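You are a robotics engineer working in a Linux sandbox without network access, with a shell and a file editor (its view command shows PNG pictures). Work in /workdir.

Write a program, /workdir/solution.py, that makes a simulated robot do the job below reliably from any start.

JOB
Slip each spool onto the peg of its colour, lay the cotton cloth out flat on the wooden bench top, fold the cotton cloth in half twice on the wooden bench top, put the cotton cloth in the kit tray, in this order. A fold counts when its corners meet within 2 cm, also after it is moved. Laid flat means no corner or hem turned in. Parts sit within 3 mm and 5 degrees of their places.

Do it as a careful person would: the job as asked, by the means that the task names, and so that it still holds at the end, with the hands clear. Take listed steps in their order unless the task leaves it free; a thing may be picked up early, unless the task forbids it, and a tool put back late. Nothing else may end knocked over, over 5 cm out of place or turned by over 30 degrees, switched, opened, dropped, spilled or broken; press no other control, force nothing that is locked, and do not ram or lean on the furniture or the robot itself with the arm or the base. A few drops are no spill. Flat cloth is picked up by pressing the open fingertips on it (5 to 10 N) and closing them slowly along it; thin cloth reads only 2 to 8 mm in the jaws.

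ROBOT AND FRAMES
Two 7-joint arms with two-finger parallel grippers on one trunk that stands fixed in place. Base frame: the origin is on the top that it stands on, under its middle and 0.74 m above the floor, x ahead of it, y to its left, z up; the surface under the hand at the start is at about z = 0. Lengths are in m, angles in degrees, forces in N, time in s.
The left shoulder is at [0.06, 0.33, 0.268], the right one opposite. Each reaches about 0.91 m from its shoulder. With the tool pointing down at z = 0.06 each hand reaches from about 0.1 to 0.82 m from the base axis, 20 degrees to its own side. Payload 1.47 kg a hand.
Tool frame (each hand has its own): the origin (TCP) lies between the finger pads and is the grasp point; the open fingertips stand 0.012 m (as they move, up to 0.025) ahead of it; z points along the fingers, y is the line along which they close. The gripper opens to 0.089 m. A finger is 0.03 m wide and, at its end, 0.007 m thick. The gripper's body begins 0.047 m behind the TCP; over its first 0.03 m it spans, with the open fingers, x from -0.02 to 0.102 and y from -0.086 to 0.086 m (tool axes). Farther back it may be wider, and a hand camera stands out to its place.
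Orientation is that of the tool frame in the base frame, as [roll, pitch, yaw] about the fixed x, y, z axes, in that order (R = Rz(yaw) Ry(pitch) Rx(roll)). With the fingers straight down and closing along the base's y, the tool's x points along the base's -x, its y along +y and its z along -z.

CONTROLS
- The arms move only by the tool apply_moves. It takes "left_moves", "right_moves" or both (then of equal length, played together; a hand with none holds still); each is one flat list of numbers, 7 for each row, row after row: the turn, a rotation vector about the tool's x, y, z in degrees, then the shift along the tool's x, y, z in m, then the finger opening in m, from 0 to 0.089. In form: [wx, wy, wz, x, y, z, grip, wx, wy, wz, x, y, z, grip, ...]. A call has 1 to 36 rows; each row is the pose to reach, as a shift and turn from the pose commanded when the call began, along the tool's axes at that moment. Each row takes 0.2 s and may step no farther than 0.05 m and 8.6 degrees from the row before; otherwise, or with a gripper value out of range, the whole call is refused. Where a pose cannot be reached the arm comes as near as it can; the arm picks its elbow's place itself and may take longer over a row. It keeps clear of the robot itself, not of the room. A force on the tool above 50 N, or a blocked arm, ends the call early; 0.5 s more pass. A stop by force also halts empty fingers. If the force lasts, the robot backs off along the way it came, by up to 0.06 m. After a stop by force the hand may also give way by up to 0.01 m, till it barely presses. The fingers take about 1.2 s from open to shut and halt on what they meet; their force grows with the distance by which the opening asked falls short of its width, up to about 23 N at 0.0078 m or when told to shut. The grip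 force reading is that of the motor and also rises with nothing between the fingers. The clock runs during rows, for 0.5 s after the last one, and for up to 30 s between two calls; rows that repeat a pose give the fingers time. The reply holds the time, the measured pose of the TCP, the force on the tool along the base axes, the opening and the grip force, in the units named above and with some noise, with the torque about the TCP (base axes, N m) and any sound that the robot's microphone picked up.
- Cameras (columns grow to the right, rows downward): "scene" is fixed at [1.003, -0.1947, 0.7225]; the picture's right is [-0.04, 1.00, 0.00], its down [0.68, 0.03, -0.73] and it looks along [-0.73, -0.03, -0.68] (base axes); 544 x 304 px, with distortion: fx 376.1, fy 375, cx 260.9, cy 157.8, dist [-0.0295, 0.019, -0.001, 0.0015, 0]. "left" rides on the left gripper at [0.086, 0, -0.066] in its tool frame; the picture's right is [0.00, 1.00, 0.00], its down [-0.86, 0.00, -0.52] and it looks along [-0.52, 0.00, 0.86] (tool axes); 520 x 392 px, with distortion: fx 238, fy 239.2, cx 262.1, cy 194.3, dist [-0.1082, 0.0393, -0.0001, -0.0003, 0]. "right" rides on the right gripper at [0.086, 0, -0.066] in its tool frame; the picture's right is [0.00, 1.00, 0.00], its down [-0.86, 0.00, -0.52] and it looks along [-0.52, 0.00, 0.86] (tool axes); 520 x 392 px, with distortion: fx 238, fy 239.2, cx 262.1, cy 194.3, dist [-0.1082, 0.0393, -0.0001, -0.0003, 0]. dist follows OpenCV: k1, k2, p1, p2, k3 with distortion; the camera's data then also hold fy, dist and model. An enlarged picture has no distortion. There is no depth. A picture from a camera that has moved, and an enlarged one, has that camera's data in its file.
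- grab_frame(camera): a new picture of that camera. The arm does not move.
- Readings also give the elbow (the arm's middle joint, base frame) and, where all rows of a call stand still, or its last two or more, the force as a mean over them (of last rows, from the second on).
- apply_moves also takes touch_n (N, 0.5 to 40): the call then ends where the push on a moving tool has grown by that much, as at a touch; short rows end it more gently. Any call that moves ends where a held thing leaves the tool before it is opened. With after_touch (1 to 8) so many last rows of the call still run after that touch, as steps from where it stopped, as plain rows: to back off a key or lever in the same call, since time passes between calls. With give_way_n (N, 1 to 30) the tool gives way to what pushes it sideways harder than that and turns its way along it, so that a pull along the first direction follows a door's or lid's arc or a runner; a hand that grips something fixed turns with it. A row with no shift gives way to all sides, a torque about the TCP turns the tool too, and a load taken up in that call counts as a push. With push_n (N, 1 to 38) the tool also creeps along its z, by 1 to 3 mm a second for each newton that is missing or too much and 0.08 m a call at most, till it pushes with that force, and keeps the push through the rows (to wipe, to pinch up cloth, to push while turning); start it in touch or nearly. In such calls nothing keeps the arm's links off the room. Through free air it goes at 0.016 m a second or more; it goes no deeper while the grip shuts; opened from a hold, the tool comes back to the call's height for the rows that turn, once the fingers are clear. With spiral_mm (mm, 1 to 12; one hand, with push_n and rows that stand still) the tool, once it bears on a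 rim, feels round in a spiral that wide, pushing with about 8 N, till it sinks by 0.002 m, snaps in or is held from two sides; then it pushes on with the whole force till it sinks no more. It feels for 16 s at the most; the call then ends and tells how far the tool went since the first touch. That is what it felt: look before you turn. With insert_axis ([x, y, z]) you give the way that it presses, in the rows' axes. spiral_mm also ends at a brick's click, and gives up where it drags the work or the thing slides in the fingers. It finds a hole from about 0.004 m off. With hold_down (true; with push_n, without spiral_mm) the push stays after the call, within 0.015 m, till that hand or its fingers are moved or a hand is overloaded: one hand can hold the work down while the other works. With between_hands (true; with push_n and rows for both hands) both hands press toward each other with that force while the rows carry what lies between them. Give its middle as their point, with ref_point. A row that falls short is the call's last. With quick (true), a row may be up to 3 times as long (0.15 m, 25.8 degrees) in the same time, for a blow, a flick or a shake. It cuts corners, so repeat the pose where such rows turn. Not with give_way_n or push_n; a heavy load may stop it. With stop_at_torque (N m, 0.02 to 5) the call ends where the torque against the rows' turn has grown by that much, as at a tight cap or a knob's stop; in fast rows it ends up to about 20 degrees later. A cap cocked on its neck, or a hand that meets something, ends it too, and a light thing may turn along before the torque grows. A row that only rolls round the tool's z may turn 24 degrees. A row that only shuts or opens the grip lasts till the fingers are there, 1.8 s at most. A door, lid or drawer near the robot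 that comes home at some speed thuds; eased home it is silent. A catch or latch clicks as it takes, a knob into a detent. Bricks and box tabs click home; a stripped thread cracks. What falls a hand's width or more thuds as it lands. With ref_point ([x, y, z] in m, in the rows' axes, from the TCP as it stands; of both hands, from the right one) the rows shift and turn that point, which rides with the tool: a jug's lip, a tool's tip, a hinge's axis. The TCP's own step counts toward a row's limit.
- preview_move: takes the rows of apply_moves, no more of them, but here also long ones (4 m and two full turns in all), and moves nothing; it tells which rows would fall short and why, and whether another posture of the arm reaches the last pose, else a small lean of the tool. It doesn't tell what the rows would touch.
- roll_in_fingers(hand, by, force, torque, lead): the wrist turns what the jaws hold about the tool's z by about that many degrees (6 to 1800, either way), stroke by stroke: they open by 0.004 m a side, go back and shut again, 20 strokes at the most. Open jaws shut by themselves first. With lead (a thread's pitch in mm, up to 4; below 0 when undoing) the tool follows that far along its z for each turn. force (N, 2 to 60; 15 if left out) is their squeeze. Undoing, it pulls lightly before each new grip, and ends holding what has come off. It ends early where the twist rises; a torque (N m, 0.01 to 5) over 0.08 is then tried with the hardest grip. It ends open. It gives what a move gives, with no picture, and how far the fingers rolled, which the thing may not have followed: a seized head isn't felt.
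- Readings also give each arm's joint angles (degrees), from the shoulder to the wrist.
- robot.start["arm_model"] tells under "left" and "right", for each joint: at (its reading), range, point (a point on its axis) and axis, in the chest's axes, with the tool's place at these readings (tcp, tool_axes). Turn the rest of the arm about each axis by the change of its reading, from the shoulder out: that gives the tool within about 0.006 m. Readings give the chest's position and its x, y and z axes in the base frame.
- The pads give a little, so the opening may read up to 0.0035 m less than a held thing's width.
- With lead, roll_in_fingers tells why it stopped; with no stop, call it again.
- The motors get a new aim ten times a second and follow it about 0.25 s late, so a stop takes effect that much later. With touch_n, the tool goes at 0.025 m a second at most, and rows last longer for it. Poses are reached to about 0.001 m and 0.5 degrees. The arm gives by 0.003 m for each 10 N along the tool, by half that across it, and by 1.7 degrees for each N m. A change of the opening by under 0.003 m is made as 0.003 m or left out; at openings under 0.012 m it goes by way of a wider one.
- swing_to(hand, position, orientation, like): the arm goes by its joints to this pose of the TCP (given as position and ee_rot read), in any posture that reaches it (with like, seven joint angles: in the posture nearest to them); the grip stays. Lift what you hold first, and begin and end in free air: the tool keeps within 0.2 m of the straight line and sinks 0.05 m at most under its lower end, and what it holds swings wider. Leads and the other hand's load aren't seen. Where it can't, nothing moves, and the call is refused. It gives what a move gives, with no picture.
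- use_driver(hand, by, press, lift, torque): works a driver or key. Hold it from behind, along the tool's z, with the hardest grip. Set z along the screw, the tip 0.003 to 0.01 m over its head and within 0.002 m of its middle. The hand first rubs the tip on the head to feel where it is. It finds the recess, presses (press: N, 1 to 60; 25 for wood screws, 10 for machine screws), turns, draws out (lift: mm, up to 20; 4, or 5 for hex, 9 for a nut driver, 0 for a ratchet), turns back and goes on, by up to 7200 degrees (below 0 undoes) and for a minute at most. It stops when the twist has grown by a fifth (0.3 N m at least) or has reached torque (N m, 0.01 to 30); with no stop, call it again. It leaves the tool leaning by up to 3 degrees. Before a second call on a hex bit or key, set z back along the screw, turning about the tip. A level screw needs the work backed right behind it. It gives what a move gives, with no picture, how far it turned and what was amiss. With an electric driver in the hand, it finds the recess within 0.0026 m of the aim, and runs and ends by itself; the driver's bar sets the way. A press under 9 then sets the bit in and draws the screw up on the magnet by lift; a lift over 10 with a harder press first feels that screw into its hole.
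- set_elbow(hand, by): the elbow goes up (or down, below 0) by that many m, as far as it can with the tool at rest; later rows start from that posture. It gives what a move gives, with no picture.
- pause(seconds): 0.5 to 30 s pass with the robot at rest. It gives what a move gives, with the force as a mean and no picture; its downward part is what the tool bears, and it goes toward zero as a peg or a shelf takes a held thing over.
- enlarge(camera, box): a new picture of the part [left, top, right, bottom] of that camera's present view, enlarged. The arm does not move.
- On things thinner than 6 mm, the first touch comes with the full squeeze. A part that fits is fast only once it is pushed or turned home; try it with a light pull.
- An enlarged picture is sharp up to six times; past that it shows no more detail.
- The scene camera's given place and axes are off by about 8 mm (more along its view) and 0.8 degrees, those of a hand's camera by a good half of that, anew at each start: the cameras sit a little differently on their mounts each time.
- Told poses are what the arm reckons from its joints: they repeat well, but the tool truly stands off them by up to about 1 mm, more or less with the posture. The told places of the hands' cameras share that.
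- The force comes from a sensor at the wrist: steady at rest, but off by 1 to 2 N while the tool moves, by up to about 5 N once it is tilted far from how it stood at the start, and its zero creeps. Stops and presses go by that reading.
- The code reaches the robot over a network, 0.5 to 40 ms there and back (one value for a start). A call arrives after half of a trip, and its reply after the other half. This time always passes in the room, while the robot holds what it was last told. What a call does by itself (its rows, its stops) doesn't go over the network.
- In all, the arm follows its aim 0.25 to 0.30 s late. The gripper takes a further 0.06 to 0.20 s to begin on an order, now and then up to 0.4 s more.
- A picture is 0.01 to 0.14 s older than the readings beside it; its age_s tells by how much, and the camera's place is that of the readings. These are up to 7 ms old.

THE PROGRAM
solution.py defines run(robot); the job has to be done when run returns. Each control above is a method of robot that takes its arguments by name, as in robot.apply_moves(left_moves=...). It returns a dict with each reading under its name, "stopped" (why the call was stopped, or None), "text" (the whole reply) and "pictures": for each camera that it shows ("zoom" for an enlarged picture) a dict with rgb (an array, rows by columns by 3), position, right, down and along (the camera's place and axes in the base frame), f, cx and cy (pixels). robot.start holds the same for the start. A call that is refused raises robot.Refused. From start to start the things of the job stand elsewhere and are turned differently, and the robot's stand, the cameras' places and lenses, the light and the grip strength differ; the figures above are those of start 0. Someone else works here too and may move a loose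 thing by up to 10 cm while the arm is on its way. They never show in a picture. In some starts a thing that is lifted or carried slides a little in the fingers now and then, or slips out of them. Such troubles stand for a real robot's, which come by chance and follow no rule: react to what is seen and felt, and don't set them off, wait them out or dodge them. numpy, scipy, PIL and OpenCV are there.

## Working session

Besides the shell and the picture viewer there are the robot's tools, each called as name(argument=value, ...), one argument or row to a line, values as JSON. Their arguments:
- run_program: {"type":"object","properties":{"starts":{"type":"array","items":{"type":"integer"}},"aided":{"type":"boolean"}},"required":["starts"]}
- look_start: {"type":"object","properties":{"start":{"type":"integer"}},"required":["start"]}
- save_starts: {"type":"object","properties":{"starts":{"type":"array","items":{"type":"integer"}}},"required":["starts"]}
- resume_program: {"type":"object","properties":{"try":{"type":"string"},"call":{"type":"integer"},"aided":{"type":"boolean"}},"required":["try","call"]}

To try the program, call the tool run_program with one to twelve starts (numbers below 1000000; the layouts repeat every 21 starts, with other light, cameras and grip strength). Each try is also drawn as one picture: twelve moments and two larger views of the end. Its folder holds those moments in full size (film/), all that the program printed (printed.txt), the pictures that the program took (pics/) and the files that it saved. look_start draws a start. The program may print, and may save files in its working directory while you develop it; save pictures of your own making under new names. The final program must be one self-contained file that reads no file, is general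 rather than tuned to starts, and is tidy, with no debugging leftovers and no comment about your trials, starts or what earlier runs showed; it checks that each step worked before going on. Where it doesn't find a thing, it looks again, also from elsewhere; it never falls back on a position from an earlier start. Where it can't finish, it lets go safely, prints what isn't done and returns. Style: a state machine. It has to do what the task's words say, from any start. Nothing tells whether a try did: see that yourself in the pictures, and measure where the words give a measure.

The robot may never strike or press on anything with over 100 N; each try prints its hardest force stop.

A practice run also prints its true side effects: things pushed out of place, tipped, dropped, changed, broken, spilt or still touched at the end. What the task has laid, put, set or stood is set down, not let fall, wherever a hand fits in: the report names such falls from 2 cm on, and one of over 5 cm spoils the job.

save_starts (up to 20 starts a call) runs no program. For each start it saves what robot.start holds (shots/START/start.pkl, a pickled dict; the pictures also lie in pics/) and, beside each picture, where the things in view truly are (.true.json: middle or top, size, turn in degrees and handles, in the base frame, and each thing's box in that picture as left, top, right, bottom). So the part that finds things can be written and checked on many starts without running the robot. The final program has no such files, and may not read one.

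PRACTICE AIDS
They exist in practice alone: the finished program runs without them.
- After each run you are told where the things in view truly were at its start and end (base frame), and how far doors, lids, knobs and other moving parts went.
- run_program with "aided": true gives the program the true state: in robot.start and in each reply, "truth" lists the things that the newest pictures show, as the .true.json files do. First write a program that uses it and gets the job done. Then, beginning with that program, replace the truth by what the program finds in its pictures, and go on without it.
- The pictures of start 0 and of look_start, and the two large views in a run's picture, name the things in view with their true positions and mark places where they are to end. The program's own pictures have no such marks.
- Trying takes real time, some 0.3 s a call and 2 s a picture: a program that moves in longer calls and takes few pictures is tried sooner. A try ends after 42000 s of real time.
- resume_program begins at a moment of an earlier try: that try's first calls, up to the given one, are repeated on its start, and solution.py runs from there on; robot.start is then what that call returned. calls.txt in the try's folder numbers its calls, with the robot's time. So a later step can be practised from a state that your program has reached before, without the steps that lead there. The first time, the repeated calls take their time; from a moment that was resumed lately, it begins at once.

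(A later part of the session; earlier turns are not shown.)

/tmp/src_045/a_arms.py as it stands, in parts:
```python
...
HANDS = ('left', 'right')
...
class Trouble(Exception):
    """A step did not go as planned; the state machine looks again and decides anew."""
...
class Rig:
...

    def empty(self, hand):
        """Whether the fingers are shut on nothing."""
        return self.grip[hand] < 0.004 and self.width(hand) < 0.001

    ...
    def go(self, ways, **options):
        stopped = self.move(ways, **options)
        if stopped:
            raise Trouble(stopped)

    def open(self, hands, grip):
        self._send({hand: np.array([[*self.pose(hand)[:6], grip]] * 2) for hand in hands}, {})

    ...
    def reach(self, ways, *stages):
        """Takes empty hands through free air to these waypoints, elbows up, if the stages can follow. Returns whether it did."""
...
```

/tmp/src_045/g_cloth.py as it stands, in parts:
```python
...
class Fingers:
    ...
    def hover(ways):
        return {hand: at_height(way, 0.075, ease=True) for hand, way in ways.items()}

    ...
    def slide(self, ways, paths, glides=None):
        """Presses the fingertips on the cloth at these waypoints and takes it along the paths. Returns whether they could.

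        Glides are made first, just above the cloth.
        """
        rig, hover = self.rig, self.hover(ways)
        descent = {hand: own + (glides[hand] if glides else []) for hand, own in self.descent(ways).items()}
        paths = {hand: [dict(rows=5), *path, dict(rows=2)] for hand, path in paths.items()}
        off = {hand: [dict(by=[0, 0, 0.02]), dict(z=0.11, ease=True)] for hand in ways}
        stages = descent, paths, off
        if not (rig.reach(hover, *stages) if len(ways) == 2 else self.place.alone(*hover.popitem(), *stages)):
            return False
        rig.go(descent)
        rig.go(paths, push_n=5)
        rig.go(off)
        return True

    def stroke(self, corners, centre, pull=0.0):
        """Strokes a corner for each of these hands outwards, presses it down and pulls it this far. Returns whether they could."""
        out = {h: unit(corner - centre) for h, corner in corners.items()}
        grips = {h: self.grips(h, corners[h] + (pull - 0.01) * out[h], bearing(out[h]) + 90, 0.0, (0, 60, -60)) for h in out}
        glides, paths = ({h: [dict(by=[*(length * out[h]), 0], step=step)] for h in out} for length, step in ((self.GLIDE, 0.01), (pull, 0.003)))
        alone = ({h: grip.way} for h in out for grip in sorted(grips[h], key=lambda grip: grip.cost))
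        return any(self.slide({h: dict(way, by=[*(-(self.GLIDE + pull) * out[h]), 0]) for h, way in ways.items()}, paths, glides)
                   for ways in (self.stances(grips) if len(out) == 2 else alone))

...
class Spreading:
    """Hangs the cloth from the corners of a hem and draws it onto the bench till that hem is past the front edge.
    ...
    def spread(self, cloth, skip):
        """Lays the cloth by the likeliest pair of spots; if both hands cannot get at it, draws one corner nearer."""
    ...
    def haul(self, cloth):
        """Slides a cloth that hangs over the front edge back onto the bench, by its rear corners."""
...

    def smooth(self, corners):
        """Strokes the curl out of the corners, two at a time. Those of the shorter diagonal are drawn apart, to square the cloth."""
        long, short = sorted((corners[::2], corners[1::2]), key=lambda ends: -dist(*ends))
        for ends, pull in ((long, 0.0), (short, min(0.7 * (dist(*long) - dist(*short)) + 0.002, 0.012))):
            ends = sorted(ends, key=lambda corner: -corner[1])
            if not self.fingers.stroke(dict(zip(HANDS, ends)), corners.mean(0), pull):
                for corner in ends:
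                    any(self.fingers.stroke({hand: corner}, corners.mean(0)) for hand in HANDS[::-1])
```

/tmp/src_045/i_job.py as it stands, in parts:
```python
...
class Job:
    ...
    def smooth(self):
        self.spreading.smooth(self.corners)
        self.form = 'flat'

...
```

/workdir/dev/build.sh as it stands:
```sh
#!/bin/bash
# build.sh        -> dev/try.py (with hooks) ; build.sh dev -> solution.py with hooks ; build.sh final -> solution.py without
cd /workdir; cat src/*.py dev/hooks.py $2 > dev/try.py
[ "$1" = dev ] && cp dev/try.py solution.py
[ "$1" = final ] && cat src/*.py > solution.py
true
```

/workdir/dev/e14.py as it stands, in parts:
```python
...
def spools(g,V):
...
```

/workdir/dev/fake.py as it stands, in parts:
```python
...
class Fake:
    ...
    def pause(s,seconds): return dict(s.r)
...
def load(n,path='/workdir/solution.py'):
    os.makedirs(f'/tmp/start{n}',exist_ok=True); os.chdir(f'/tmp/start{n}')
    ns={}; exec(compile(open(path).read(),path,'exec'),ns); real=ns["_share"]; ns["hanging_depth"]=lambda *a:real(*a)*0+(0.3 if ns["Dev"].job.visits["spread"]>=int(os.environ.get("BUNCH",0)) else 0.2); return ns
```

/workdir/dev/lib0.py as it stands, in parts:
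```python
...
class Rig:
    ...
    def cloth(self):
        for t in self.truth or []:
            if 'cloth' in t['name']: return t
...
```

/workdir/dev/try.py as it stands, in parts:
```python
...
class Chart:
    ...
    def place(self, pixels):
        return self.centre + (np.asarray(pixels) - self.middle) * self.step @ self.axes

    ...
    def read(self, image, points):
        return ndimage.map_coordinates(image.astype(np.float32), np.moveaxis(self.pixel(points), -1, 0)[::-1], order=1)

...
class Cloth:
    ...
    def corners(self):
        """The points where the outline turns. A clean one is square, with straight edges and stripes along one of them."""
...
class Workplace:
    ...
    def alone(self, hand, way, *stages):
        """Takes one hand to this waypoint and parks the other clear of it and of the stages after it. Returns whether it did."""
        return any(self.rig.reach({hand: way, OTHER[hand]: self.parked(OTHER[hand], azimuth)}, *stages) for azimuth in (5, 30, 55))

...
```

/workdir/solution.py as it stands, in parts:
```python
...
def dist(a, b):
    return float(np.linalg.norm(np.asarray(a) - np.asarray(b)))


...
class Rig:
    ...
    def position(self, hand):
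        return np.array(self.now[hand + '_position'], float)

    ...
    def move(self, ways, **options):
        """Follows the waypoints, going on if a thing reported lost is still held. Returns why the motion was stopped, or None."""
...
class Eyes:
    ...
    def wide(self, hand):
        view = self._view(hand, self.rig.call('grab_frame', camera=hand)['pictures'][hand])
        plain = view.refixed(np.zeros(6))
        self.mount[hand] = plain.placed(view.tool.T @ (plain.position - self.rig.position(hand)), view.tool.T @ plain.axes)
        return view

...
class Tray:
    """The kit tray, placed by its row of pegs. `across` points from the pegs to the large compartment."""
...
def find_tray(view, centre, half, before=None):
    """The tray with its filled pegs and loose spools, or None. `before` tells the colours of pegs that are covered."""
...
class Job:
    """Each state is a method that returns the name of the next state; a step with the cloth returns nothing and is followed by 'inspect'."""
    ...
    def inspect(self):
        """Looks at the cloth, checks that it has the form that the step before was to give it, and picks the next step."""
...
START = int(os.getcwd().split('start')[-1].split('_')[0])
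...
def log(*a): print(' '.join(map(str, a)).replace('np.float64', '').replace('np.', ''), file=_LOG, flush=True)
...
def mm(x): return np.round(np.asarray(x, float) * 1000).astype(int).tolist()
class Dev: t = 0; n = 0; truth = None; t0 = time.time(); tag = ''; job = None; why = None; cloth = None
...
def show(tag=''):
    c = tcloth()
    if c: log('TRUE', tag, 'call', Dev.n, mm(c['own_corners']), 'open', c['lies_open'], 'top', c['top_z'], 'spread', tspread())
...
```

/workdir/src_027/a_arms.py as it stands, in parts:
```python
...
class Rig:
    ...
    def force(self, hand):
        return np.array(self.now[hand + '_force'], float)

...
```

```bash
cd /workdir; python3 - <<'E'
import re
p='src/g_cloth.py'; s=open(p).read()
old=s[s.index("        paths = {hand: [dict(rows=5), *path, dict(rows=2)]"):s.index("    def stroke(")]
new='''        paths = {hand: [dict(rows=2), *path, dict(rows=2)] for hand, path in paths.items()}
        off = {hand: [dict(by=[0, 0, 0.02]), dict(z=0.11, ease=True)] for hand in ways}
        stages = descent, paths, off
        if not (rig.reach(hover, *stages) if len(ways) == 2 else self.place.alone(*hover.popitem(), *stages)):
            return False
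        rig.go(descent)
        rig.go(paths, push_n=self.press(ways, 5))
        rig.go(off)
        return True

    def press(self, hands, force):
        """Lets the fingertips sink till they bear on the cloth with this force. Returns what the wrists then read, whose zero creeps."""
        rig = self.rig
        zeros = {hand: rig.borne(hand) for hand in hands}
        reading = round(force + float(np.clip(np.mean(list(zeros.values())), -2, 2)), 1)
        for _ in range(5):
            rig.go({hand: dict(rows=4) for hand in hands}, push_n=reading)
            if all(rig.borne(hand) > zero + 0.6 * (reading - zero) for hand, zero in zeros.items()):
                return reading
        raise Trouble('the fingertips do not bear on the cloth')

'''
s=s.replace(old,new)
s=s.replace('''    def smooth(self, corners):
        """Strokes the curl out of the corners, two at a time. Those of the shorter diagonal are drawn apart, to square the cloth."""''','''    def smooth(self, corners, singly):
        """Strokes the curl out of the corners, if possible two at a time. Those of the shorter diagonal are drawn apart, to square the cloth."""''')
s=s.replace("            if not self.fingers.stroke(dict(zip(HANDS, ends)), corners.mean(0), pull):","            if singly or not self.fingers.stroke(dict(zip(HANDS, ends)), corners.mean(0), pull):")
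open(p,'w').write(s)
p='src/a_arms.py'; s=open(p).read()
s=s.replace('''    def empty(self, hand):''','''    def borne(self, hand):
        """The upward force on the tool."""
        return self.now[hand + '_force'][2]

    def empty(self, hand):''')
open(p,'w').write(s)
p='src/i_job.py'; s=open(p).read()
s=s.replace("self.spreading.smooth(self.corners)","self.spreading.smooth(self.corners, singly=self.failures > 0)")
open(p,'w').write(s)
E
cat dev/resume.py; grep -n "_force" src/*.py | cut -c1-170; grep -n "push_n" dev/fake.py; grep -n -A22 "TRUE inspect0 call 244" runs/045_start171/log.txt | cut -c1-220; grep SURVEY runs/045_start171/log.txt; grep FRONT runs/045_start171/log.txt; sed -n 240,250p runs/045_start171/calls.txt | cut -c1-150
```

```text
def resumed(robot, pkl):
    """A Job for a resumed try, with what the earlier try had found."""
    d = pickle.load(open(pkl, 'rb')); s0 = pickle.load(open(f'/workdir/shots/{START}/start.pkl', 'rb')) if START < 40 else None
    for k in ('arm_model', 'chest position'):
        if k not in robot.start: robot.start[k] = s0[k]
    if 'left_position' not in robot.start: robot.start.update(d['r'])
    job = Dev.job = Job(robot); place = job.place
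    line = [l for l in open(os.path.dirname(pkl) + '/log.txt') if l.startswith('SURVEY')][0].split()
    job.rig.front, job.rig.right_edge = int(line[2]) / 1000, int(line[4]) / 1000
    import glob
    for h in HANDS:
        x = pickle.load(open(sorted(glob.glob(os.path.dirname(pkl) + f'/k*_{h}.pkl'))[-1], 'rb'))
        place.eyes.fix[h], place.eyes.wood[h] = x['fix'], x['wood']
        place.eyes.wide(h)
    line = [l for l in open(os.path.dirname(pkl) + '/log.txt') if l.startswith('SPOOLS')][-1]
    pegs = np.array(eval(line.split('pegs')[1])) / 1000
    centre = np.array(eval([l for l in open(os.path.dirname(pkl) + '/log.txt') if l.startswith('SURVEY')][0].split('tray')[1].split('cloth')[0])) / 1000
    place.tray = Tray(pegs, list(COLOURS), centre - pegs.mean(0))
    job.rig.things = np.vstack([Rig.POLE, place.tray.balls()])
    return job
def snap(tag, centre, half=0.06, hands=HANDS, heights=(0, 0.06)):
    Dev.tag = tag
    for h in hands:
        c = centre[h] if isinstance(centre, dict) else centre
        Dev.job.place.eyes.close(h, np.array(c), half, heights)
    show(tag)
def scene(tag, centre, half=0.2, z=0.05):
    rig = Dev.job.rig; p = pickle.load(open(f'/workdir/shots/{START % 21}/start.pkl', 'rb'))['pictures']['scene']
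    q = View(p, np.eye(3), np.ones(3)).project([[*centre, z]])[0]; w = half * 376 / 0.9
    box = [int(np.clip(q[0] - w, 0, 544 - 2 * w)), int(np.clip(q[1] - w * 0.56, 0, 304 - 1.12 * w))]; box += [int(box[0] + 2 * w), int(box[1] + 1.12 * w)]
    if type(rig.robot).__name__ == 'Fake': return
    pic = rig.call('enlarge', camera='scene', box=box)['pictures']['zoom']
    pickle.dump(dict(pic=pic, cam='scene', truth=Dev.truth, r={}), open(f'k{Dev.n:03d}_{tag}_scene.pkl', 'wb')); show(tag)
src/a_arms.py:210:        return self.now[hand + '_force'][2]
54:            if 'push_n' in o and tag in ('haul','bring_out','turn_round') and (h=='right' or right_moves is None):
360:TRUE inspect0 call 244 [[253, -273, 1], [604, -254, 4], [586, 95, 1], [276, 57, 1]] open 0.96 top 0.018 spread [331, 496]
361-STATE spread t 462.6 real 1081
362-CHOICES stale 1 [(1.6, [575, 60], [269, 32]), (1.4, [285, 49], [279, -253]), (1.0, [262, -237], [589, -222]), (0.3, [573, -239], [558, 75])]
363-  [245] t=465.5 r swing p=[0.575, 0.0611, 0.1602] o=[-177, 0, 0] F=[-0.5, -0.1, 0.1] w=0.0887 gf=0.0 j=[37, 39, 1, 74, -1, 68, 34]  
364-  [246] t=467.6 l swing p=[0.2687, 0.032, 0.1602] o=[-178, 0, 0] F=[0.3, 0.1, -0.2] w=0.0887 gf=0.0 j=[52, -15, 2, 144, 1, 51, 56]  
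365-  [247] t=468.7 l p=[0.2694, 0.0321, 0.0972] o=[-178, 0, 0] F=[0.2, 0.1, -0.2] w=0.0497 gf=0.1 j=[52, -7, 3, 149, 1, 38, 56]  
366-  [247] t=468.7 r p=[0.5748, 0.06, 0.0975] o=[-176, 0, 0] F=[-0.5, -0.1, -0.1] w=0.0497 gf=0.2 j=[36, 42, 1, 78, -1, 60, 34]  
367-  [248] t=469.9 l p=[0.2695, 0.0318, 0.0312] o=[-178, 0, 0] F=[0.2, 0.2, -0.3] w=0.0497 gf=0.1 j=[51, 4, 4, 151, 0, 25, 58]  
368-  [248] t=469.9 r p=[0.576, 0.0611, 0.0313] o=[-176, 0, 0] F=[-0.7, -0.1, -0.1] w=0.0497 gf=0.1 j=[36, 48, 1, 80, -1, 52, 34]  
369-  [249] t=476.4 l p=[0.2712, 0.0315, 0.0259] o=[-178, 0, 0] F=[0.0, 1.4, 6.9] w=0.0029 gf=7.4 j=[51, 5, 4, 151, -1, 24, 58] push_n=7 
370-  [249] t=476.4 r p=[0.5777, 0.0621, 0.0261] o=[-177, 0, 1] F=[-0.3, -0.2, 6.4] w=0.002 gf=23.1 j=[36, 48, 1, 80, -1, 51, 34] push_n=7 
371-  [250] t=477.4 l p=[0.2698, 0.0319, 0.0361] o=[-178, 0, 0] F=[0.3, 0.0, -0.4] w=0.0029 gf=6.7 j=[51, 3, 4, 151, 0, 26, 58]  
372-  [250] t=477.4 r p=[0.5754, 0.0609, 0.0345] o=[-176, 0, 0] F=[-0.6, -0.2, -0.2] w=0.002 gf=22.8 j=[36, 47, 1, 80, -1, 52, 34]  
373-PINCH ({'left': ([269, 32], 182, [-0.0, -0.0]), 'right': ([575, 60], 184, [-0.0, -0.0])}, [(0.0029, 6.7), (0.002, 22.8)])
374-  [251] t=481.7 l p=[0.349, 0.0363, 0.376] o=[90, 0, 0] F=[0.1, 0.1, -0.3] w=0.0029 gf=7.0 j=[62, -13, -14, 106, -3, 87, -42]  
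375-  [251] t=481.7 r p=[0.3507, -0.2535, 0.3767] o=[90, -6, -2] F=[-0.5, 0.1, 0.0] w=0.002 gf=23.1 j=[24, -28, -7, 118, -3, 96, 108]  
376-  [252] t=483.8 l p=[0.3483, 0.0645, 0.3764] o=[90, 0, 0] F=[0.2, -0.8, -0.3] w=0.0029 gf=7.1 j=[61, -17, -15, 109, -4, 87, -43] touch_n=1.2 STOP stopped in row 2 (left hand): the force on the tool changed by as much
377-HANG 0.27 span 318
378-TRUE hang call 253 [[325, 106, 76], [350, -235, 52], [362, -268, 340], [341, 66, 335]] open 0.09 top 0.368 spread [290, 459]
379-  [254] t=490.1 l p=[0.6348, 0.0662, 0.0318] o=[90, 22, 0] F=[0.1, 0.5, -0.3] w=0.0029 gf=6.7 j=[42, 38, -17, 108, -1, 16, -59]  
380-  [254] t=490.1 r p=[0.6342, -0.2469, 0.0322] o=[90, 22, 0] F=[-0.9, -0.1, -0.3] w=0.002 gf=22.8 j=[16, 29, -7, 123, -2, 6, 102]  
381-  [255] t=493.1 l p=[0.6458, 0.0667, 0.1098] o=[90, 22, 0] F=[-0.2, 0.2, -0.5] w=0.0304 gf=0.1 j=[44, 30, -20, 105, -1, 26, -61]  
382-  [255] t=493.1 r p=[0.6452, -0.2465, 0.1092] o=[90, 22, 0] F=[-0.6, -0.2, -0.2] w=0.0301 gf=0.1 j=[16, 20, -8, 120, -2, 18, 101]  
SURVEY front 621 right -515 tray [350, 320] cloth [309, -359] {'left': ([-2, 2, 7], [0.24, 0.06, -0.06]), 'right': ([-2, -2, 0], [0.37, -0.51, 0.09])}
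FRONT 0.6195
240 458.7 s swing_to
241 460.5 s swing_to
242 462.6 s apply_moves
243 462.6 s enlarge
244 462.8 s grab_frame
245 465.5 s swing_to
246 467.6 s swing_to
247 468.7 s apply_moves
248 469.9 s apply_moves
249 476.4 s apply_moves
250 477.4 s apply_moves
```

```bash
cd /workdir; cat dev/fake.py | head -90; cat src/b_sight.py | sed -n '/^class Eyes/,/^def /p'
```

```text
# kinematic stand-in for the robot with a crude renderer and a scripted cloth, to catch errors offline
import pickle,numpy as np,json,glob,os,sys,cv2
from scipy.spatial.transform import Rotation
from world import world
WOOD=np.array([205.,171,140]); HANDS=('left','right')
def tinted(t,g): return WOOD*g*np.exp([t[0],0,t[1]])
def tw(a): return np.array([np.cos(np.radians(a)),np.sin(np.radians(a))])
def perp(v): return np.array([-v[1],v[0]])
def unit(v): return v/np.linalg.norm(v)
class Fake:
    class Refused(Exception): pass
    def __init__(s,n,ns):
        s.start=pickle.load(open(f'/workdir/shots/{n}/start.pkl','rb')); s.ns=ns; s.w=w=world(n); s.rng=np.random.default_rng(n)
        s.r=dict(s.start); s.r['pictures']={}
        s.arm={h:ns['Arm'](h,s.start['arm_model'][h],np.array(s.start['chest position'])) for h in HANDS}
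        t=cv2.GaussianBlur(s.rng.normal(size=(1200,1200)).astype(np.float32),(0,0),2.0); s.tex=1+0.035*t/t.std()
        u=tw(w['yaw']); v=perp(u); s.cols=list(ns['COLOURS'].values())
        s.pegs=[w['tray']+0.1275*v+a*u for a in (.09,.03,-.03,-.09)]
        sp=[]
        for p in w['spools']:
            if all(np.linalg.norm(np.subtract(p,q))>0.02 for q in sp): sp.append(np.array(p))
        s.lying={3:float(os.environ['TOPPLE'])} if os.environ.get('TOPPLE') else {}; s.spools=sp; s.held={h:None for h in HANDS}; s.lays=0; s.closed={}
        c=np.array(w['cloth']['own_corners'])[:,:2]; s.hem(c[2],c[3],0.13); s.log=[]
    def hem(s,a,b,depth):
        e=unit(b-a); n=perp(e); s.poly=np.array([a,b,b+n*0.06,(a+b)/2+n*depth*0.8,a+n*0.06]); s.origin=(a+b)/2; s.e=e
    def rect(s,c,t,L,W,e,origin):
        p=perp(t); s.poly=np.array([c+t*L/2*i+p*W/2*j for i,j in ((1,-1),(1,1),(-1,1),(-1,-1))]); s.e=e; s.origin=origin
    def R(s,h): return Rotation.from_euler('xyz',s.r[h+'_ee_rot'],degrees=True).as_matrix()
    def P(s,h): return np.array(s.r[h+'_position'])
    def _set(s,h,p,R,q):
        s.r[h+'_position']=list(p); s.r[h+'_ee_rot']=list(Rotation.from_matrix(R).as_euler('xyz',degrees=True)); s.r[h+'_joint angles']=list(q)
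    def swing_to(s,hand,position,orientation,like):
        s._set(hand,position,Rotation.from_euler('xyz',orientation,degrees=True).as_matrix(),like); s.r['time_s']=round(s.r['time_s']+3.5,1); return dict(s.r)
    def apply_moves(s,left_moves=None,right_moves=None,**o):
        tag=s.ns['Dev'].tag; before={h:(s.P(h),s.R(h)) for h in HANDS}; released=[]
        if left_moves and right_moves: assert len(left_moves)==len(right_moves)
        for h,m in (('left',left_moves),('right',right_moves)):
            if m is None: continue
            m=np.array(m).reshape(-1,7); p0=s.P(h); R0=s.R(h); q=np.array(s.r[h+'_joint angles']); pp,Rp=p0,R0; assert len(m)<=36
            if tag=='spread' and h=='left' and o.get('touch_n',9)<2: m=m.copy(); d=np.linalg.norm(p0-s.P('right')); m[:,3:6]*=(0.329-d)/(0.345-d)
            for row in m:
                p=p0+R0@row[3:6]; R=R0@Rotation.from_rotvec(row[:3],degrees=True).as_matrix()
                assert np.linalg.norm(p-pp)<=0.05 and s.ns['turn_between'](R,Rp)<=8.6,('row too long',np.linalg.norm(p-pp),s.ns['turn_between'](R,Rp))
                q2=s.arm[h].inverse(q,p,R,steps=30); q=q if q2 is None else q2; pp,Rp=p,R
            s._set(h,p,R,q); g=m[-1,6]; pad=(p+0.012*R[:,2])
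            if g==0 and s.held[h] is None:
                k=[i for i,x in enumerate(s.spools) if np.linalg.norm(x-pad[:2])<0.01]
                s.held[h]=k[0] if k and tag=='mount_spools' else 'cloth'; s.closed[h]=pad[:2]
            elif g>0.01 and s.held[h] is not None:
                if s.held[h]=='cloth': released.append(h)
                else: s.spools[s.held[h]]=(before[h][0]+0.012*before[h][1][:,2])[:2]; s.lying.pop(s.held[h],0)
                s.held[h]=None
            s.r[h+'_width']=g if s.held[h] is None else 0.004 if s.held[h]=='cloth' else 0.033; s.r[h+'_gripper_force']=22 if g==0 else 0
            if 'push_n' in o and tag in ('haul','bring_out','turn_round') and (h=='right' or right_moves is None):
                D=R@R0.T; s.poly=(s.poly-p0[:2])@D[:2,:2].T+p[:2]; s.origin=s.poly.mean(0)
        if released:
            mid=np.mean([before[h][0][:2] for h in released],axis=0); X=np.array([1.,0])
            if tag=='spread' and len(released)==2:
                s.lays+=1; s.rect(mid+[0.009-0.325+0.1775,0],X,0.355,0.355,perp(X),mid)
                if s.lays<int(os.environ.get('LAYS',1)): p=s.poly; s.poly=np.array([p[0],p[1]-0.06*perp(X),p[1]-0.12*X,p[2],p[3]])
            elif tag=='spread':
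                a,b=s.poly[:2].copy(); d=mid-s.closed[released[0]]; near=np.linalg.norm(a-s.closed[released[0]])<np.linalg.norm(b-s.closed[released[0]])
                if near: a=a+d; b=a+unit(b-a)*min(np.linalg.norm(b-a),0.28)
                else: b=b+d; a=b+unit(a-b)*min(np.linalg.norm(b-a),0.28)
                s.hem(a,b,0.16)
            elif tag=='fold_once': s.rect(mid+[0,0.01-0.0885],X,0.355,0.177,X,mid)
            elif tag=='fold_twice' and mid[0]>s.w['front']-0.1: pass
            elif tag=='fold_twice': c=np.array([s.poly[:,0].min()+0.089,s.poly[:,1].mean()]); s.rect(c,X,0.177,0.177,X,c)
            elif tag=='stow':
                d=s.ns['Dev'].job.place.tray.bay; t=tw(s.w['yaw']); s.rect(d,t,0.177,0.177,t,d)
        if tag=='feel_edge' and o.get('touch_n')==3:
            s.r['right_position'][0]=s.w['front']+0.0196; return dict(s.r,stopped='touch')
        s.r['time_s']=round(s.r['time_s']+0.5+0.2*(len(left_moves or right_moves)//7),1); return dict(s.r)
    def pause(s,seconds): return dict(s.r)
    def camera(s,h):
        R=s.R(h); return dict(position=s.P(h)+R@[0.086,0,-0.066],right=R@[0,1,0.],down=R@[-0.8562,0,-0.5167],along=R@[-0.5167,0,0.8562],f=238.,cx=262.1,cy=194.3)
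    def render(s,c):
        X,Y=np.meshgrid((np.arange(520)-c['cx'])/c['f'],(np.arange(392)-c['cy'])/c['f']); ray=X[...,None]*c['right']+Y[...,None]*c['down']+c['along']
        k=-1/np.minimum(ray[...,2:],-1e-3); at=lambda z:c['position'][:2]+ray[...,:2]*k*(c['position'][2]-z)
        p=at(0); on=(p[...,0]<s.w['front']+0.011)&(p[...,1]>s.w['right']-0.015); q=np.where(on[...,None],p,at(-0.74)); q=((q+1.2)/0.002).astype(np.float32)
        im=cv2.remap(s.tex,q[...,0],q[...,1],cv2.INTER_LINEAR,borderMode=cv2.BORDER_WRAP)[...,None]*WOOD
        def disc(x,r,z,col):
            d=at(z)-x; im[d[...,0]**2+d[...,1]**2<r*r]=col
        for x,col in zip(s.pegs,s.cols): disc(x,0.021,0.007,tinted(col,0.5))
        p=at(0.003); inside=np.zeros(p.shape[:2],bool)
        for a,b in zip(s.poly,np.roll(s.poly,-1,0)):
            inside^=((a[1]>p[...,1])!=(b[1]>p[...,1]))&(p[...,0]<(b[0]-a[0])*(p[...,1]-a[1])/(b[1]-a[1]+1e-12)+a[0])
        inside&=p[...,0]<s.w['front']+0.021
        white=np.cos(2*np.pi*((p-s.origin)@s.e-0.0045)/0.0236)>0.75
        im[inside]=tinted((-0.45,0.65),0.55); im[inside&white]=tinted((-0.2,0.25),1.1)
class Eyes:
    """The two hand cameras and the fixed one."""
    WOOD = np.array([205.0, 171.0, 140.0])

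    def __init__(self, rig):
        self.rig = rig
        self.fix = {hand: np.zeros(6) for hand in HANDS}
        self.wood, self.mount = {}, {}

    def _view(self, hand, picture):
        wood = wood_colour(picture['rgb'])
        if wood is not None:
            self.wood[hand] = wood
        return View(picture, self.rig.axes(hand), self.wood.get(hand, self.WOOD), self.fix[hand])

    def scene(self):
        picture = self.rig.call('grab_frame', camera='scene')['pictures']['scene']
        wood = wood_colour(picture['rgb'])
        return View(picture, np.eye(3), self.WOOD if wood is None else wood)

    def wide(self, hand):
        view = self._view(hand, self.rig.call('grab_frame', camera=hand)['pictures'][hand])
        plain = view.refixed(np.zeros(6))
        self.mount[hand] = plain.placed(view.tool.T @ (plain.position - self.rig.position(hand)), view.tool.T @ plain.axes)
        return view

    def close(self, hand, centre, half, heights=(0.0,)):
        """An enlarged picture of what lies within `half` of this place."""
        mount, tool = self.mount[hand], self.rig.axes(hand)
        camera = mount.placed(self.rig.position(hand) + tool @ mount.position, tool @ mount.axes)
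        pixels = camera.project([[*(centre[:2] + half * towards(a)), z] for a in range(0, 360, 30) for z in heights])
        frame = np.array(mount.rgb.shape[1::-1])
        size = frame * np.clip((np.ptp(pixels, axis=0) / frame).max(), 0.17, 1.0)
        corner = np.clip((pixels.min(0) + pixels.max(0) - size) / 2, 0, frame - size)
        if size[0] > 0.85 * frame[0]:
            return self.wide(hand)
        box = [int(v) for v in (*corner, *(corner + size))]
        return self._view(hand, self.rig.call('enlarge', camera=hand, box=box)['pictures']['zoom'])
```

```bash
cd /workdir; python3 - <<'E'
p='src/g_cloth.py'; s=open(p).read()
s=s.replace('''        zeros = {hand: rig.borne(hand) for hand in hands}
        reading = round(force + float(np.clip(np.mean(list(zeros.values())), -2, 2)), 1)
''','''        zeros = {hand: np.clip(rig.borne(hand), -2, 2) for hand in hands}
        reading = force + float(np.mean(list(zeros.values())))
''')
open(p,'w').write(s)
p='dev/fake.py'; s=open(p).read()
s=s.replace("            if 'push_n' in o and tag in","            s.r[h+'_force']=[0,0,o.get('push_n',0)]\n            if 'push_n' in o and tag in")
open(p,'w').write(s)
E
cat > dev/resume.py <<'E'


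def resumed(robot, folder):
    """A Job for a resumed try, with what the earlier try had found."""
    import glob
    s0 = pickle.load(open(f'/workdir/shots/{START % 21}/start.pkl', 'rb'))
    for k in ('arm_model', 'chest position'):
        if k not in robot.start: robot.start[k] = s0[k]
    if 'left_position' not in robot.start: robot.start.update({k: v for k, v in robot.pause(seconds=0.5).items() if k != 'pictures'})
    job = Dev.job = Job(robot); place = job.place; L = open(folder + '/log.txt').read().split('\n')
    line = [l for l in L if l.startswith('SURVEY')][0]
    job.rig.front, job.rig.right_edge = float([l for l in L if l.startswith('FRONT')][0].split()[1]), int(line.split()[4]) / 1000
    for h in HANDS:
        x = pickle.load(open(sorted(glob.glob(folder + f'/k*_{h}.pkl'))[-1], 'rb'))
        place.eyes.fix[h], place.eyes.wood[h] = x['fix'], x['wood']
        place.eyes.wide(h)
    place.tray = find_tray(place.eyes.wide('left'), np.array(eval(line.split('tray')[1].split('cloth')[0])) / 1000, 0.3, None)
    place.cloth_at = np.array(Dev.cloth['centre'][:2]); job.spreading.laid = True; job.steps = ['haul'] * 2
    return job
E
cat > /tmp/expB.py <<'E'

def run(robot):
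    job = resumed(robot, '/workdir/runs/045_start171'); rig = job.rig
    job.inspect()
    depth = Spreading.depth
    def depth2(self, span, yaws):
        for force in (3, 4.5, 6, 8, 10):
            log('STRETCH', force, rig.move({'left': dict(by=[0, 0.03, 0], ease=True)}, touch_n=force), mm(dist(rig.position('left'), rig.position('right'))))
            Dev.tag = f'stretch{force}'; self.place.eyes.wide('right'); show(Dev.tag)
            if any(map(rig.empty, HANDS)): break
        return depth(self, span, yaws)
    Spreading.depth = depth2
    job.spreading.stale = 1
    job.spread(); job.inspect(); job.haul(); job.inspect()
E
cat dev/resume.py /tmp/expB.py > /tmp/e.py; dev/build.sh dev /tmp/e.py; python3 -c "import ast;ast.parse(open('solution.py').read())"; grep -A3 "^PINCH\|push_n=7" runs/045_start152/log.txt | grep push_n=7 | cut -c1-140 | head -20
```

```text
  [79] t=119.9 l p=[0.2082, -0.2349, 0.027] o=[-158, 0, 0] F=[-0.1, -1.2, 5.5] w=0.0035 gf=21.5 j=[77, 37, -2, 101, 2, 42, 95] push_n=7 
  [94] t=161.2 l p=[0.1955, -0.278, 0.0261] o=[-129, 0, 0] F=[-0.4, 1.0, 6.8] w=0.0041 gf=7.8 j=[77, 44, 0, 88, -1, 48, 129] push_n=7 
  [94] t=161.2 r p=[0.3615, -0.2513, 0.0284] o=[171, -12, 2] F=[0.0, 0.7, 7.2] w=0.0035 gf=21.8 j=[11, 2, 2, 152, 8, 37, 15] push_n=7 
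  [115] t=207.8 l p=[0.4065, 0.0852, 0.026] o=[82, 0, 0] F=[-0.3, 0.1, 5.6] w=0.0024 gf=6.3 j=[31, 14, 4, 139, -2, 27, -62] push_n=7 
  [115] t=207.8 r p=[0.4237, -0.1728, 0.0295] o=[116, 1, 0] F=[-0.4, 1.6, 7.2] w=0.0051 gf=15.2 j=[24, 9, 0, 145, -1, 26, 89] push_n=7 
  [136] t=250.1 l p=[0.4943, 0.0079, 0.0263] o=[-103, 0, 0] F=[-0.2, 0.8, 8.0] w=0.0019 gf=21.4 j=[37, 30, 0, 112, 0, 38, 114] push_n=7 
  [136] t=250.1 r p=[0.4421, -0.2119, 0.0264] o=[-103, 1, 0] F=[1.7, 0.1, 5.5] w=0.0019 gf=22.2 j=[18, 10, 0, 144, -1, 25, -59] push_n=7 
  [157] t=295.0 l p=[0.4721, 0.1091, 0.0266] o=[68, 0, 0] F=[0.2, 1.2, 7.0] w=0.0041 gf=3.0 j=[17, 20, 11, 129, -7, 31, -79] push_n=7 
  [157] t=295.0 r p=[0.4084, -0.17, 0.0266] o=[-95, 0, 0] F=[0.0, -0.4, 7.7] w=0.0043 gf=4.7 j=[25, 8, 0, 147, 0, 24, -60] push_n=7 
  [177] t=343.7 l p=[0.54, 0.0748, 0.0271] o=[120, 1, 0] F=[-0.4, -0.1, 7.4] w=0.0035 gf=21.8 j=[26, 30, 2, 112, -2, 38, -31] push_n=7 
  [177] t=343.7 r p=[0.5533, -0.2218, 0.0274] o=[-93, 0, 0] F=[0.7, -0.5, 6.2] w=0.0027 gf=21.8 j=[12, 25, 0, 121, 0, 34, -75] push_n=7 
  [197] t=388.2 l p=[0.4632, 0.0944, 0.0262] o=[82, 0, 0] F=[1.0, 0.3, 6.5] w=0.0027 gf=4.1 j=[29, 20, 1, 130, -1, 30, -67] push_n=7 
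  [197] t=388.2 r p=[0.4419, -0.2132, 0.0262] o=[-90, 0, 0] F=[-0.5, -0.4, 7.6] w=0.0024 gf=8.2 j=[19, 10, -2, 144, 0, 25, -73] push_n=7 
  [226] t=454.2 l p=[0.2659, -0.1869, 0.0262] o=[-180, 0, 0] F=[-0.4, 0.8, 8.0] w=0.0041 gf=6.6 j=[67, 32, 2, 108, -1, 39, 69] push_n=7 
  [226] t=454.2 r p=[0.571, -0.2021, 0.0261] o=[-180, 0, 0] F=[-0.6, -0.1, 6.5] w=0.0027 gf=4.3 j=[14, 28, 0, 116, 0, 36, 14] push_n=7 
  [276] t=551.6 l p=[0.4283, 0.1279, 0.0261] o=[91, 0, 0] F=[-1.0, 0.0, 8.1] w=0.0024 gf=8.2 j=[27, 13, 1, 140, -1, 27, -60] push_n=7 
  [276] t=551.6 r p=[0.4309, -0.1926, 0.0261] o=[-89, 0, 0] F=[0.4, -0.1, 6.7] w=0.0024 gf=7.6 j=[20, 10, 0, 145, 0, 25, -70] push_n=7 
  [431] t=833.8 l p=[0.2503, -0.1126, 0.0296] o=[137, 0, -1] F=[1.1, -0.6, 7.5] w=0.0067 gf=15.2 j=[65, 21, 2, 127, -1, 32, 25] push_n=7 
  [431] t=833.8 r p=[0.3887, -0.1561, 0.0301] o=[161, -11, 4] F=[-1.6, 1.6, 6.9] w=0.0024 gf=21.6 j=[23, 10, 1, 142, 13, 38, 33] push_n=7 
  [452] t=875.2 l p=[0.4257, -0.0005, 0.027] o=[-53, 0, 0] F=[-1.1, 1.6, 8.2] w=0.0019 gf=22.1 j=[42, 23, 0, 124, 0, 33, 170] push_n=7 
```

resume_program(
  try="045_start171",
  call=244,
  aided=true,
)

```text
start 171: the program crashed; ended at 464 s after 6 calls; force stops 0; side effects: none; picture: runs/046_start171/film.png
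truly, at the start (base frame, m): twine spool middle [0.243, 0.301, 0.027], turned 67.0 degrees; twine spool middle [0.339, 0.271, 0.027], turned 67.0 degrees; twine spool middle [0.303, 0.417, 0.027], turned 67.0 degrees; twine spool middle [0.385, 0.354, 0.027], turned 67.0 degrees; cotton cloth middle [0.315, -0.363, 0.024], its own corners [[0.258, -0.474, 0.001], [0.327, -0.406, 0.024], [0.368, -0.386, 0.001], [0.221, -0.314, 0.001]], 21% lying open; wooden bench top top [0.218, 0.18, 0.0], turned 90.0 degrees; kit tray top [0.32, 0.333, 0.006], turned -113.0 degrees; kit tray middle [0.349, 0.321, 0.025], turned -113.0 degrees
truly, at the end (base frame, m): twine spool middle [0.503, 0.342, 0.027], turned 78.0 degrees; twine spool middle [0.479, 0.287, 0.027], turned 74.0 degrees; twine spool middle [0.455, 0.232, 0.027], turned 34.0 degrees; twine spool middle [0.429, 0.177, 0.027], turned 42.0 degrees; cotton cloth middle [0.424, -0.09, 0.002], its own corners [[0.253, -0.273, 0.001], [0.604, -0.254, 0.004], [0.586, 0.095, 0.001], [0.276, 0.057, 0.001]], 96% lying open; wooden bench top top [0.218, 0.18, 0.0], turned 90.0 degrees; kit tray top [0.322, 0.324, 0.006], turned -114.0 degrees; kit tray middle [0.35, 0.311, 0.025], turned -114.0 degrees
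Traceback (most recent call last):
  File "solution.py", line 2220, in run
    job.inspect()
    ~~~~~~~~~~~^^
  File "solution.py", line 2139, in g
    r = f(self)
  File "solution.py", line 1978, in inspect
    self.place.mind_tray()
    ~~~~~~~~~~~~~~~~~~~~^^
  File "solution.py", line 1129, in mind_tray
    self.tray = find_tray(view, self.tray.centre, 0.3, self.tray) or self.tray
                                ^^^^^^^^^^^^^^^^
AttributeError: 'NoneType' object has no attribute 'centre'
```

```bash
cd /workdir; sed -n '/^class Tray/,/^def find_discs/p' src/c_kit.py | head -70; sed -n '/^def find_tray/,$p' src/c_kit.py; grep SPOOLS runs/045_start171/log.txt | tail -1; git -C /workdir status 2>/dev/null | head -3; diff -r /tmp/src_045 src
```

```text
class Tray:
    """The kit tray, placed by its row of pegs. `across` points from the pegs to the large compartment."""

    def __init__(self, pegs, colours, across):
        self.pegs, self.colours = dict(zip(colours, pegs)), colours
        self.along = unit(pegs[-1] - pegs[0])
        self.across = perp(self.along) * np.sign(perp(self.along) @ across)
        self.row = np.mean(pegs, axis=0)
        self.centre = self.row + 0.1275 * self.across
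        self.bay = self.row + 0.159 * self.across
        self.filled, self.loose = [], []

    def distance(self, points):
        """How far these points are outside the tray."""
        local = np.abs((np.asarray(points) - self.centre) @ np.array([self.along, self.across]).T)
        return np.linalg.norm(np.maximum(local - [0.131, 0.161], 0), axis=-1)

    def holds(self, points):
        """Whether all of these points are in the large compartment."""
        return np.abs((points - self.bay) @ np.array([self.along, self.across]).T).max() < 0.138

    def rim_balls(self):
        """The rim, as rows of place and radius."""
        corners = self.centre + np.array([[1, 1], [-1, 1], [-1, -1], [1, -1]]) * [0.128, 0.158] @ [self.along, self.across]
        rim = np.vstack([np.linspace(a, b, 30, endpoint=False) for a, b in zip(corners, np.roll(corners, 1, axis=0))])
        return [[*point, 0.014, 0.008] for point in rim]

    def spool_balls(self):
        return [[*peg, 0.036, 0.02] for peg in self.pegs.values()]


def find_tray(view, centre, half, before=None):
    """The tray with its filled pegs and loose spools, or None. `before` tells the colours of pegs that are covered."""
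    spools = find_spools(view, centre, half)
    marks = [(point, colour) for point, colour in find_discs(view, centre, half) if all(dist(point, s) > 0.012 for s in spools)]
    marks += [(point, None) for point in spools if before]
    best, most = None, 2.5
    for ((a, _), (b, _)), (i, j) in itertools.product(itertools.permutations(marks, 2), itertools.combinations(range(4), 2)):
        if abs(dist(a, b) - (j - i) * PEG_PITCH) > 0.01:
            continue
        slots = a + np.outer(np.arange(4) - i, (b - a) / (j - i))
        hits = {k: mark for k, slot in enumerate(slots) for mark in marks if dist(mark[0], slot) < 0.007}
        colours = before.colours if before else [colour for _, colour in hits.values()]
        if len(set(colours)) < 4 or any(colour not in (None, colours[k]) for k, (_, colour) in hits.items()):
            continue
        step, first = np.polyfit(list(hits), [point for point, _ in hits.values()], 1)
        pegs = first + np.outer(np.arange(4) - 1.5, unit(step) * PEG_PITCH) + 1.5 * step
        loose = [s for s in spools if np.linalg.norm(pegs - s, axis=1).min() > 0.007]
        if before:
            side = perp(step) * np.sign(perp(before.along) @ before.across)
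            worth = len(hits) - dist(pegs, list(before.pegs.values()))
        else:
            side, worth = sum((s - first for s in loose), np.zeros(2)), len(hits) * bool(loose)
        if worth > most:
            best, most = Tray(pegs, colours, side), worth
            best.filled, best.loose = [colours[k] for k, (_, colour) in hits.items() if colour is None], loose
    return best
def find_tray(view, centre, half, before=None):
    """The tray with its filled pegs and loose spools, or None. `before` tells the colours of pegs that are covered."""
    spools = find_spools(view, centre, half)
    marks = [(point, colour) for point, colour in find_discs(view, centre, half) if all(dist(point, s) > 0.012 for s in spools)]
    marks += [(point, None) for point in spools if before]
    best, most = None, 2.5
    for ((a, _), (b, _)), (i, j) in itertools.product(itertools.permutations(marks, 2), itertools.combinations(range(4), 2)):
        if abs(dist(a, b) - (j - i) * PEG_PITCH) > 0.01:
            continue
        slots = a + np.outer(np.arange(4) - i, (b - a) / (j - i))
        hits = {k: mark for k, slot in enumerate(slots) for mark in marks if dist(mark[0], slot) < 0.007}
        colours = before.colours if before else [colour for _, colour in hits.values()]
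        if len(set(colours)) < 4 or any(colour not in (None, colours[k]) for k, (_, colour) in hits.items()):
            continue
        step, first = np.polyfit(list(hits), [point for point, _ in hits.values()], 1)
        pegs = first + np.outer(np.arange(4) - 1.5, unit(step) * PEG_PITCH) + 1.5 * step
        loose = [s for s in spools if np.linalg.norm(pegs - s, axis=1).min() > 0.007]
        if before:
            side = perp(step) * np.sign(perp(before.along) @ before.across)
            worth = len(hits) - dist(pegs, list(before.pegs.values()))
        else:
            side, worth = sum((s - first for s in loose), np.zeros(2)), len(hits) * bool(loose)
        if worth > most:
            best, most = Tray(pegs, colours, side), worth
            best.filled, best.loose = [colours[k] for k, (_, colour) in hits.items() if colour is None], loose
    return best
SPOOLS [([503, 342, 27], 0), ([479, 287, 27], 0), ([455, 232, 27], 0), ([429, 177, 27], 0)] filled ['purple', 'green', 'yellow', 'red'] pegs [[430, 177], [454, 232], [478, 287], [502, 342]]
diff -r /tmp/src_045/a_arms.py src/a_arms.py
207a208,211
>     def borne(self, hand):
>         """The upward force on the tool."""
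>         return self.now[hand + '_force'][2]
> 
diff -r /tmp/src_045/g_cloth.py src/g_cloth.py
96c96
<         paths = {hand: [dict(rows=5), *path, dict(rows=2)] for hand, path in paths.items()}
---
>         paths = {hand: [dict(rows=2), *path, dict(rows=2)] for hand, path in paths.items()}
102c102
<         rig.go(paths, push_n=5)
---
>         rig.go(paths, push_n=self.press(ways, 5))
105a106,116
>     def press(self, hands, force):
>         """Lets the fingertips sink till they bear on the cloth with this force. Returns what the wrists then read, whose zero creeps."""
>         rig = self.rig
>         zeros = {hand: np.clip(rig.borne(hand), -2, 2) for hand in hands}
>         reading = force + float(np.mean(list(zeros.values())))
>         for _ in range(5):
>             rig.go({hand: dict(rows=4) for hand in hands}, push_n=reading)
>             if all(rig.borne(hand) > zero + 0.6 * (reading - zero) for hand, zero in zeros.items()):
>                 return reading
>         raise Trouble('the fingertips do not bear on the cloth')
> 
341,342c352,353
<     def smooth(self, corners):
<         """Strokes the curl out of the corners, two at a time. Those of the shorter diagonal are drawn apart, to square the cloth."""
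---
>     def smooth(self, corners, singly):
>         """Strokes the curl out of the corners, if possible two at a time. Those of the shorter diagonal are drawn apart, to square the cloth."""
346c357
<             if not self.fingers.stroke(dict(zip(HANDS, ends)), corners.mean(0), pull):
---
>             if singly or not self.fingers.stroke(dict(zip(HANDS, ends)), corners.mean(0), pull):
diff -r /tmp/src_045/i_job.py src/i_job.py
84c84
<         self.spreading.smooth(self.corners)
---
>         self.spreading.smooth(self.corners, singly=self.failures > 0)
```

```bash
cd /workdir; python3 - <<'E'
p='dev/resume.py'; s=open(p).read()
a=s.index("    place.tray = find_tray"); b=s.index("    place.cloth_at")
s=s[:a]+'''    spools = [l for l in L if l.startswith('SPOOLS')][-1]
    pegs = np.array(eval(spools.split('pegs')[1])) / 1000
    place.tray = Tray(pegs, eval(spools.split('filled')[1].split('pegs')[0]), np.array(eval(line.split('tray')[1].split('cloth')[0])) / 1000 - pegs.mean(0))
'''+s[b:]
open(p,'w').write(s)
E
cat dev/resume.py /tmp/expB.py > /tmp/e.py; dev/build.sh dev /tmp/e.py; python3 -c "import ast;ast.parse(open('solution.py').read())"
```

```text
(no output)
```

resume_program(
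  try="045_start171",
  call=244,
  aided=true,
)

```text
start 171: the program crashed; ended at 496 s after 21 calls; force stops 0; side effects: kit cloth is still touched; picture: runs/047_start171/film.png
truly, at the start (base frame, m): twine spool middle [0.243, 0.301, 0.027], turned 67.0 degrees; twine spool middle [0.339, 0.271, 0.027], turned 67.0 degrees; twine spool middle [0.303, 0.417, 0.027], turned 67.0 degrees; twine spool middle [0.385, 0.354, 0.027], turned 67.0 degrees; cotton cloth middle [0.315, -0.363, 0.024], its own corners [[0.258, -0.474, 0.001], [0.327, -0.406, 0.024], [0.368, -0.386, 0.001], [0.221, -0.314, 0.001]], 21% lying open; wooden bench top top [0.218, 0.18, 0.0], turned 90.0 degrees; kit tray top [0.32, 0.333, 0.006], turned -113.0 degrees; kit tray middle [0.349, 0.321, 0.025], turned -113.0 degrees
truly, at the end (base frame, m): twine spool middle [0.503, 0.342, 0.027], turned 78.0 degrees; twine spool middle [0.479, 0.287, 0.027], turned 74.0 degrees; twine spool middle [0.455, 0.232, 0.027], turned 34.0 degrees; twine spool middle [0.429, 0.177, 0.027], turned 42.0 degrees; cotton cloth middle [0.451, -0.237, 0.009], its own corners [[0.656, -0.255, -0.005], [0.363, -0.148, 0.001], [0.368, -0.209, 0.001], [0.377, -0.249, 0.022]], 36% lying open; wooden bench top top [0.218, 0.18, 0.0], turned 90.0 degrees; kit tray top [0.322, 0.324, 0.006], turned -114.0 degrees; kit tray middle [0.35, 0.311, 0.025], turned -114.0 degrees
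Traceback (most recent call last):
  File "solution.py", line 2232, in run
    job.spread(); job.inspect(); job.haul(); job.inspect()
    ~~~~~~~~~~^^
  File "solution.py", line 2139, in g
    r = f(self)
  File "solution.py", line 2007, in spread
    self.spreading.spread(self.cloth, skip=self.failures % 3)
    ~~~~~~~~~~~~~~~~~~~~~^^^^^^^^^^^^^^^^^^^^^^^^^^^^^^^^^^^^
  File "solution.py", line 1498, in spread
    if dist(a.place, b.place) > 0.15 and any(self.lay_by(*share) for share in self.shares(a, b)):
                                         ~~~^^^^^^^^^^^^^^^^^^^^^^^^^^^^^^^^^^^^^^^^^^^^^^^^^^^^
  File "solution.py", line 1498, in <genexpr>
    if dist(a.place, b.place) > 0.15 and any(self.lay_by(*share) for share in self.shares(a, b)):
                                             ~~~~~~~~~~~^^^^^^^^
  File "solution.py", line 2158, in g
    try: r = f(self, *a, **k)
             ~^^^^^^^^^^^^^^^
  File "solution.py", line 1560, in lay_by
    fingers.carry(next((path for path in paths if rig.can(path, off)), paths[0]))
    ~~~~~~~~~~~~~^^^^^^^^^^^^^^^^^^^^^^^^^^^^^^^^^^^^^^^^^^^^^^^^^^^^^^^^^^^^^^^^
  File "solution.py", line 2194, in _carry3
    _carry_b(self, ways)
    ~~~~~~~~^^^^^^^^^^^^
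  File "solution.py", line 2184, in _carry2
    _carry(self, ways)
    ~~~~~~^^^^^^^^^^^^
  File "solution.py", line 1371, in carry
    raise Trouble('the cloth slipped out of the fingers')
<run_path>.Trouble: the cloth slipped out of the fingers
```

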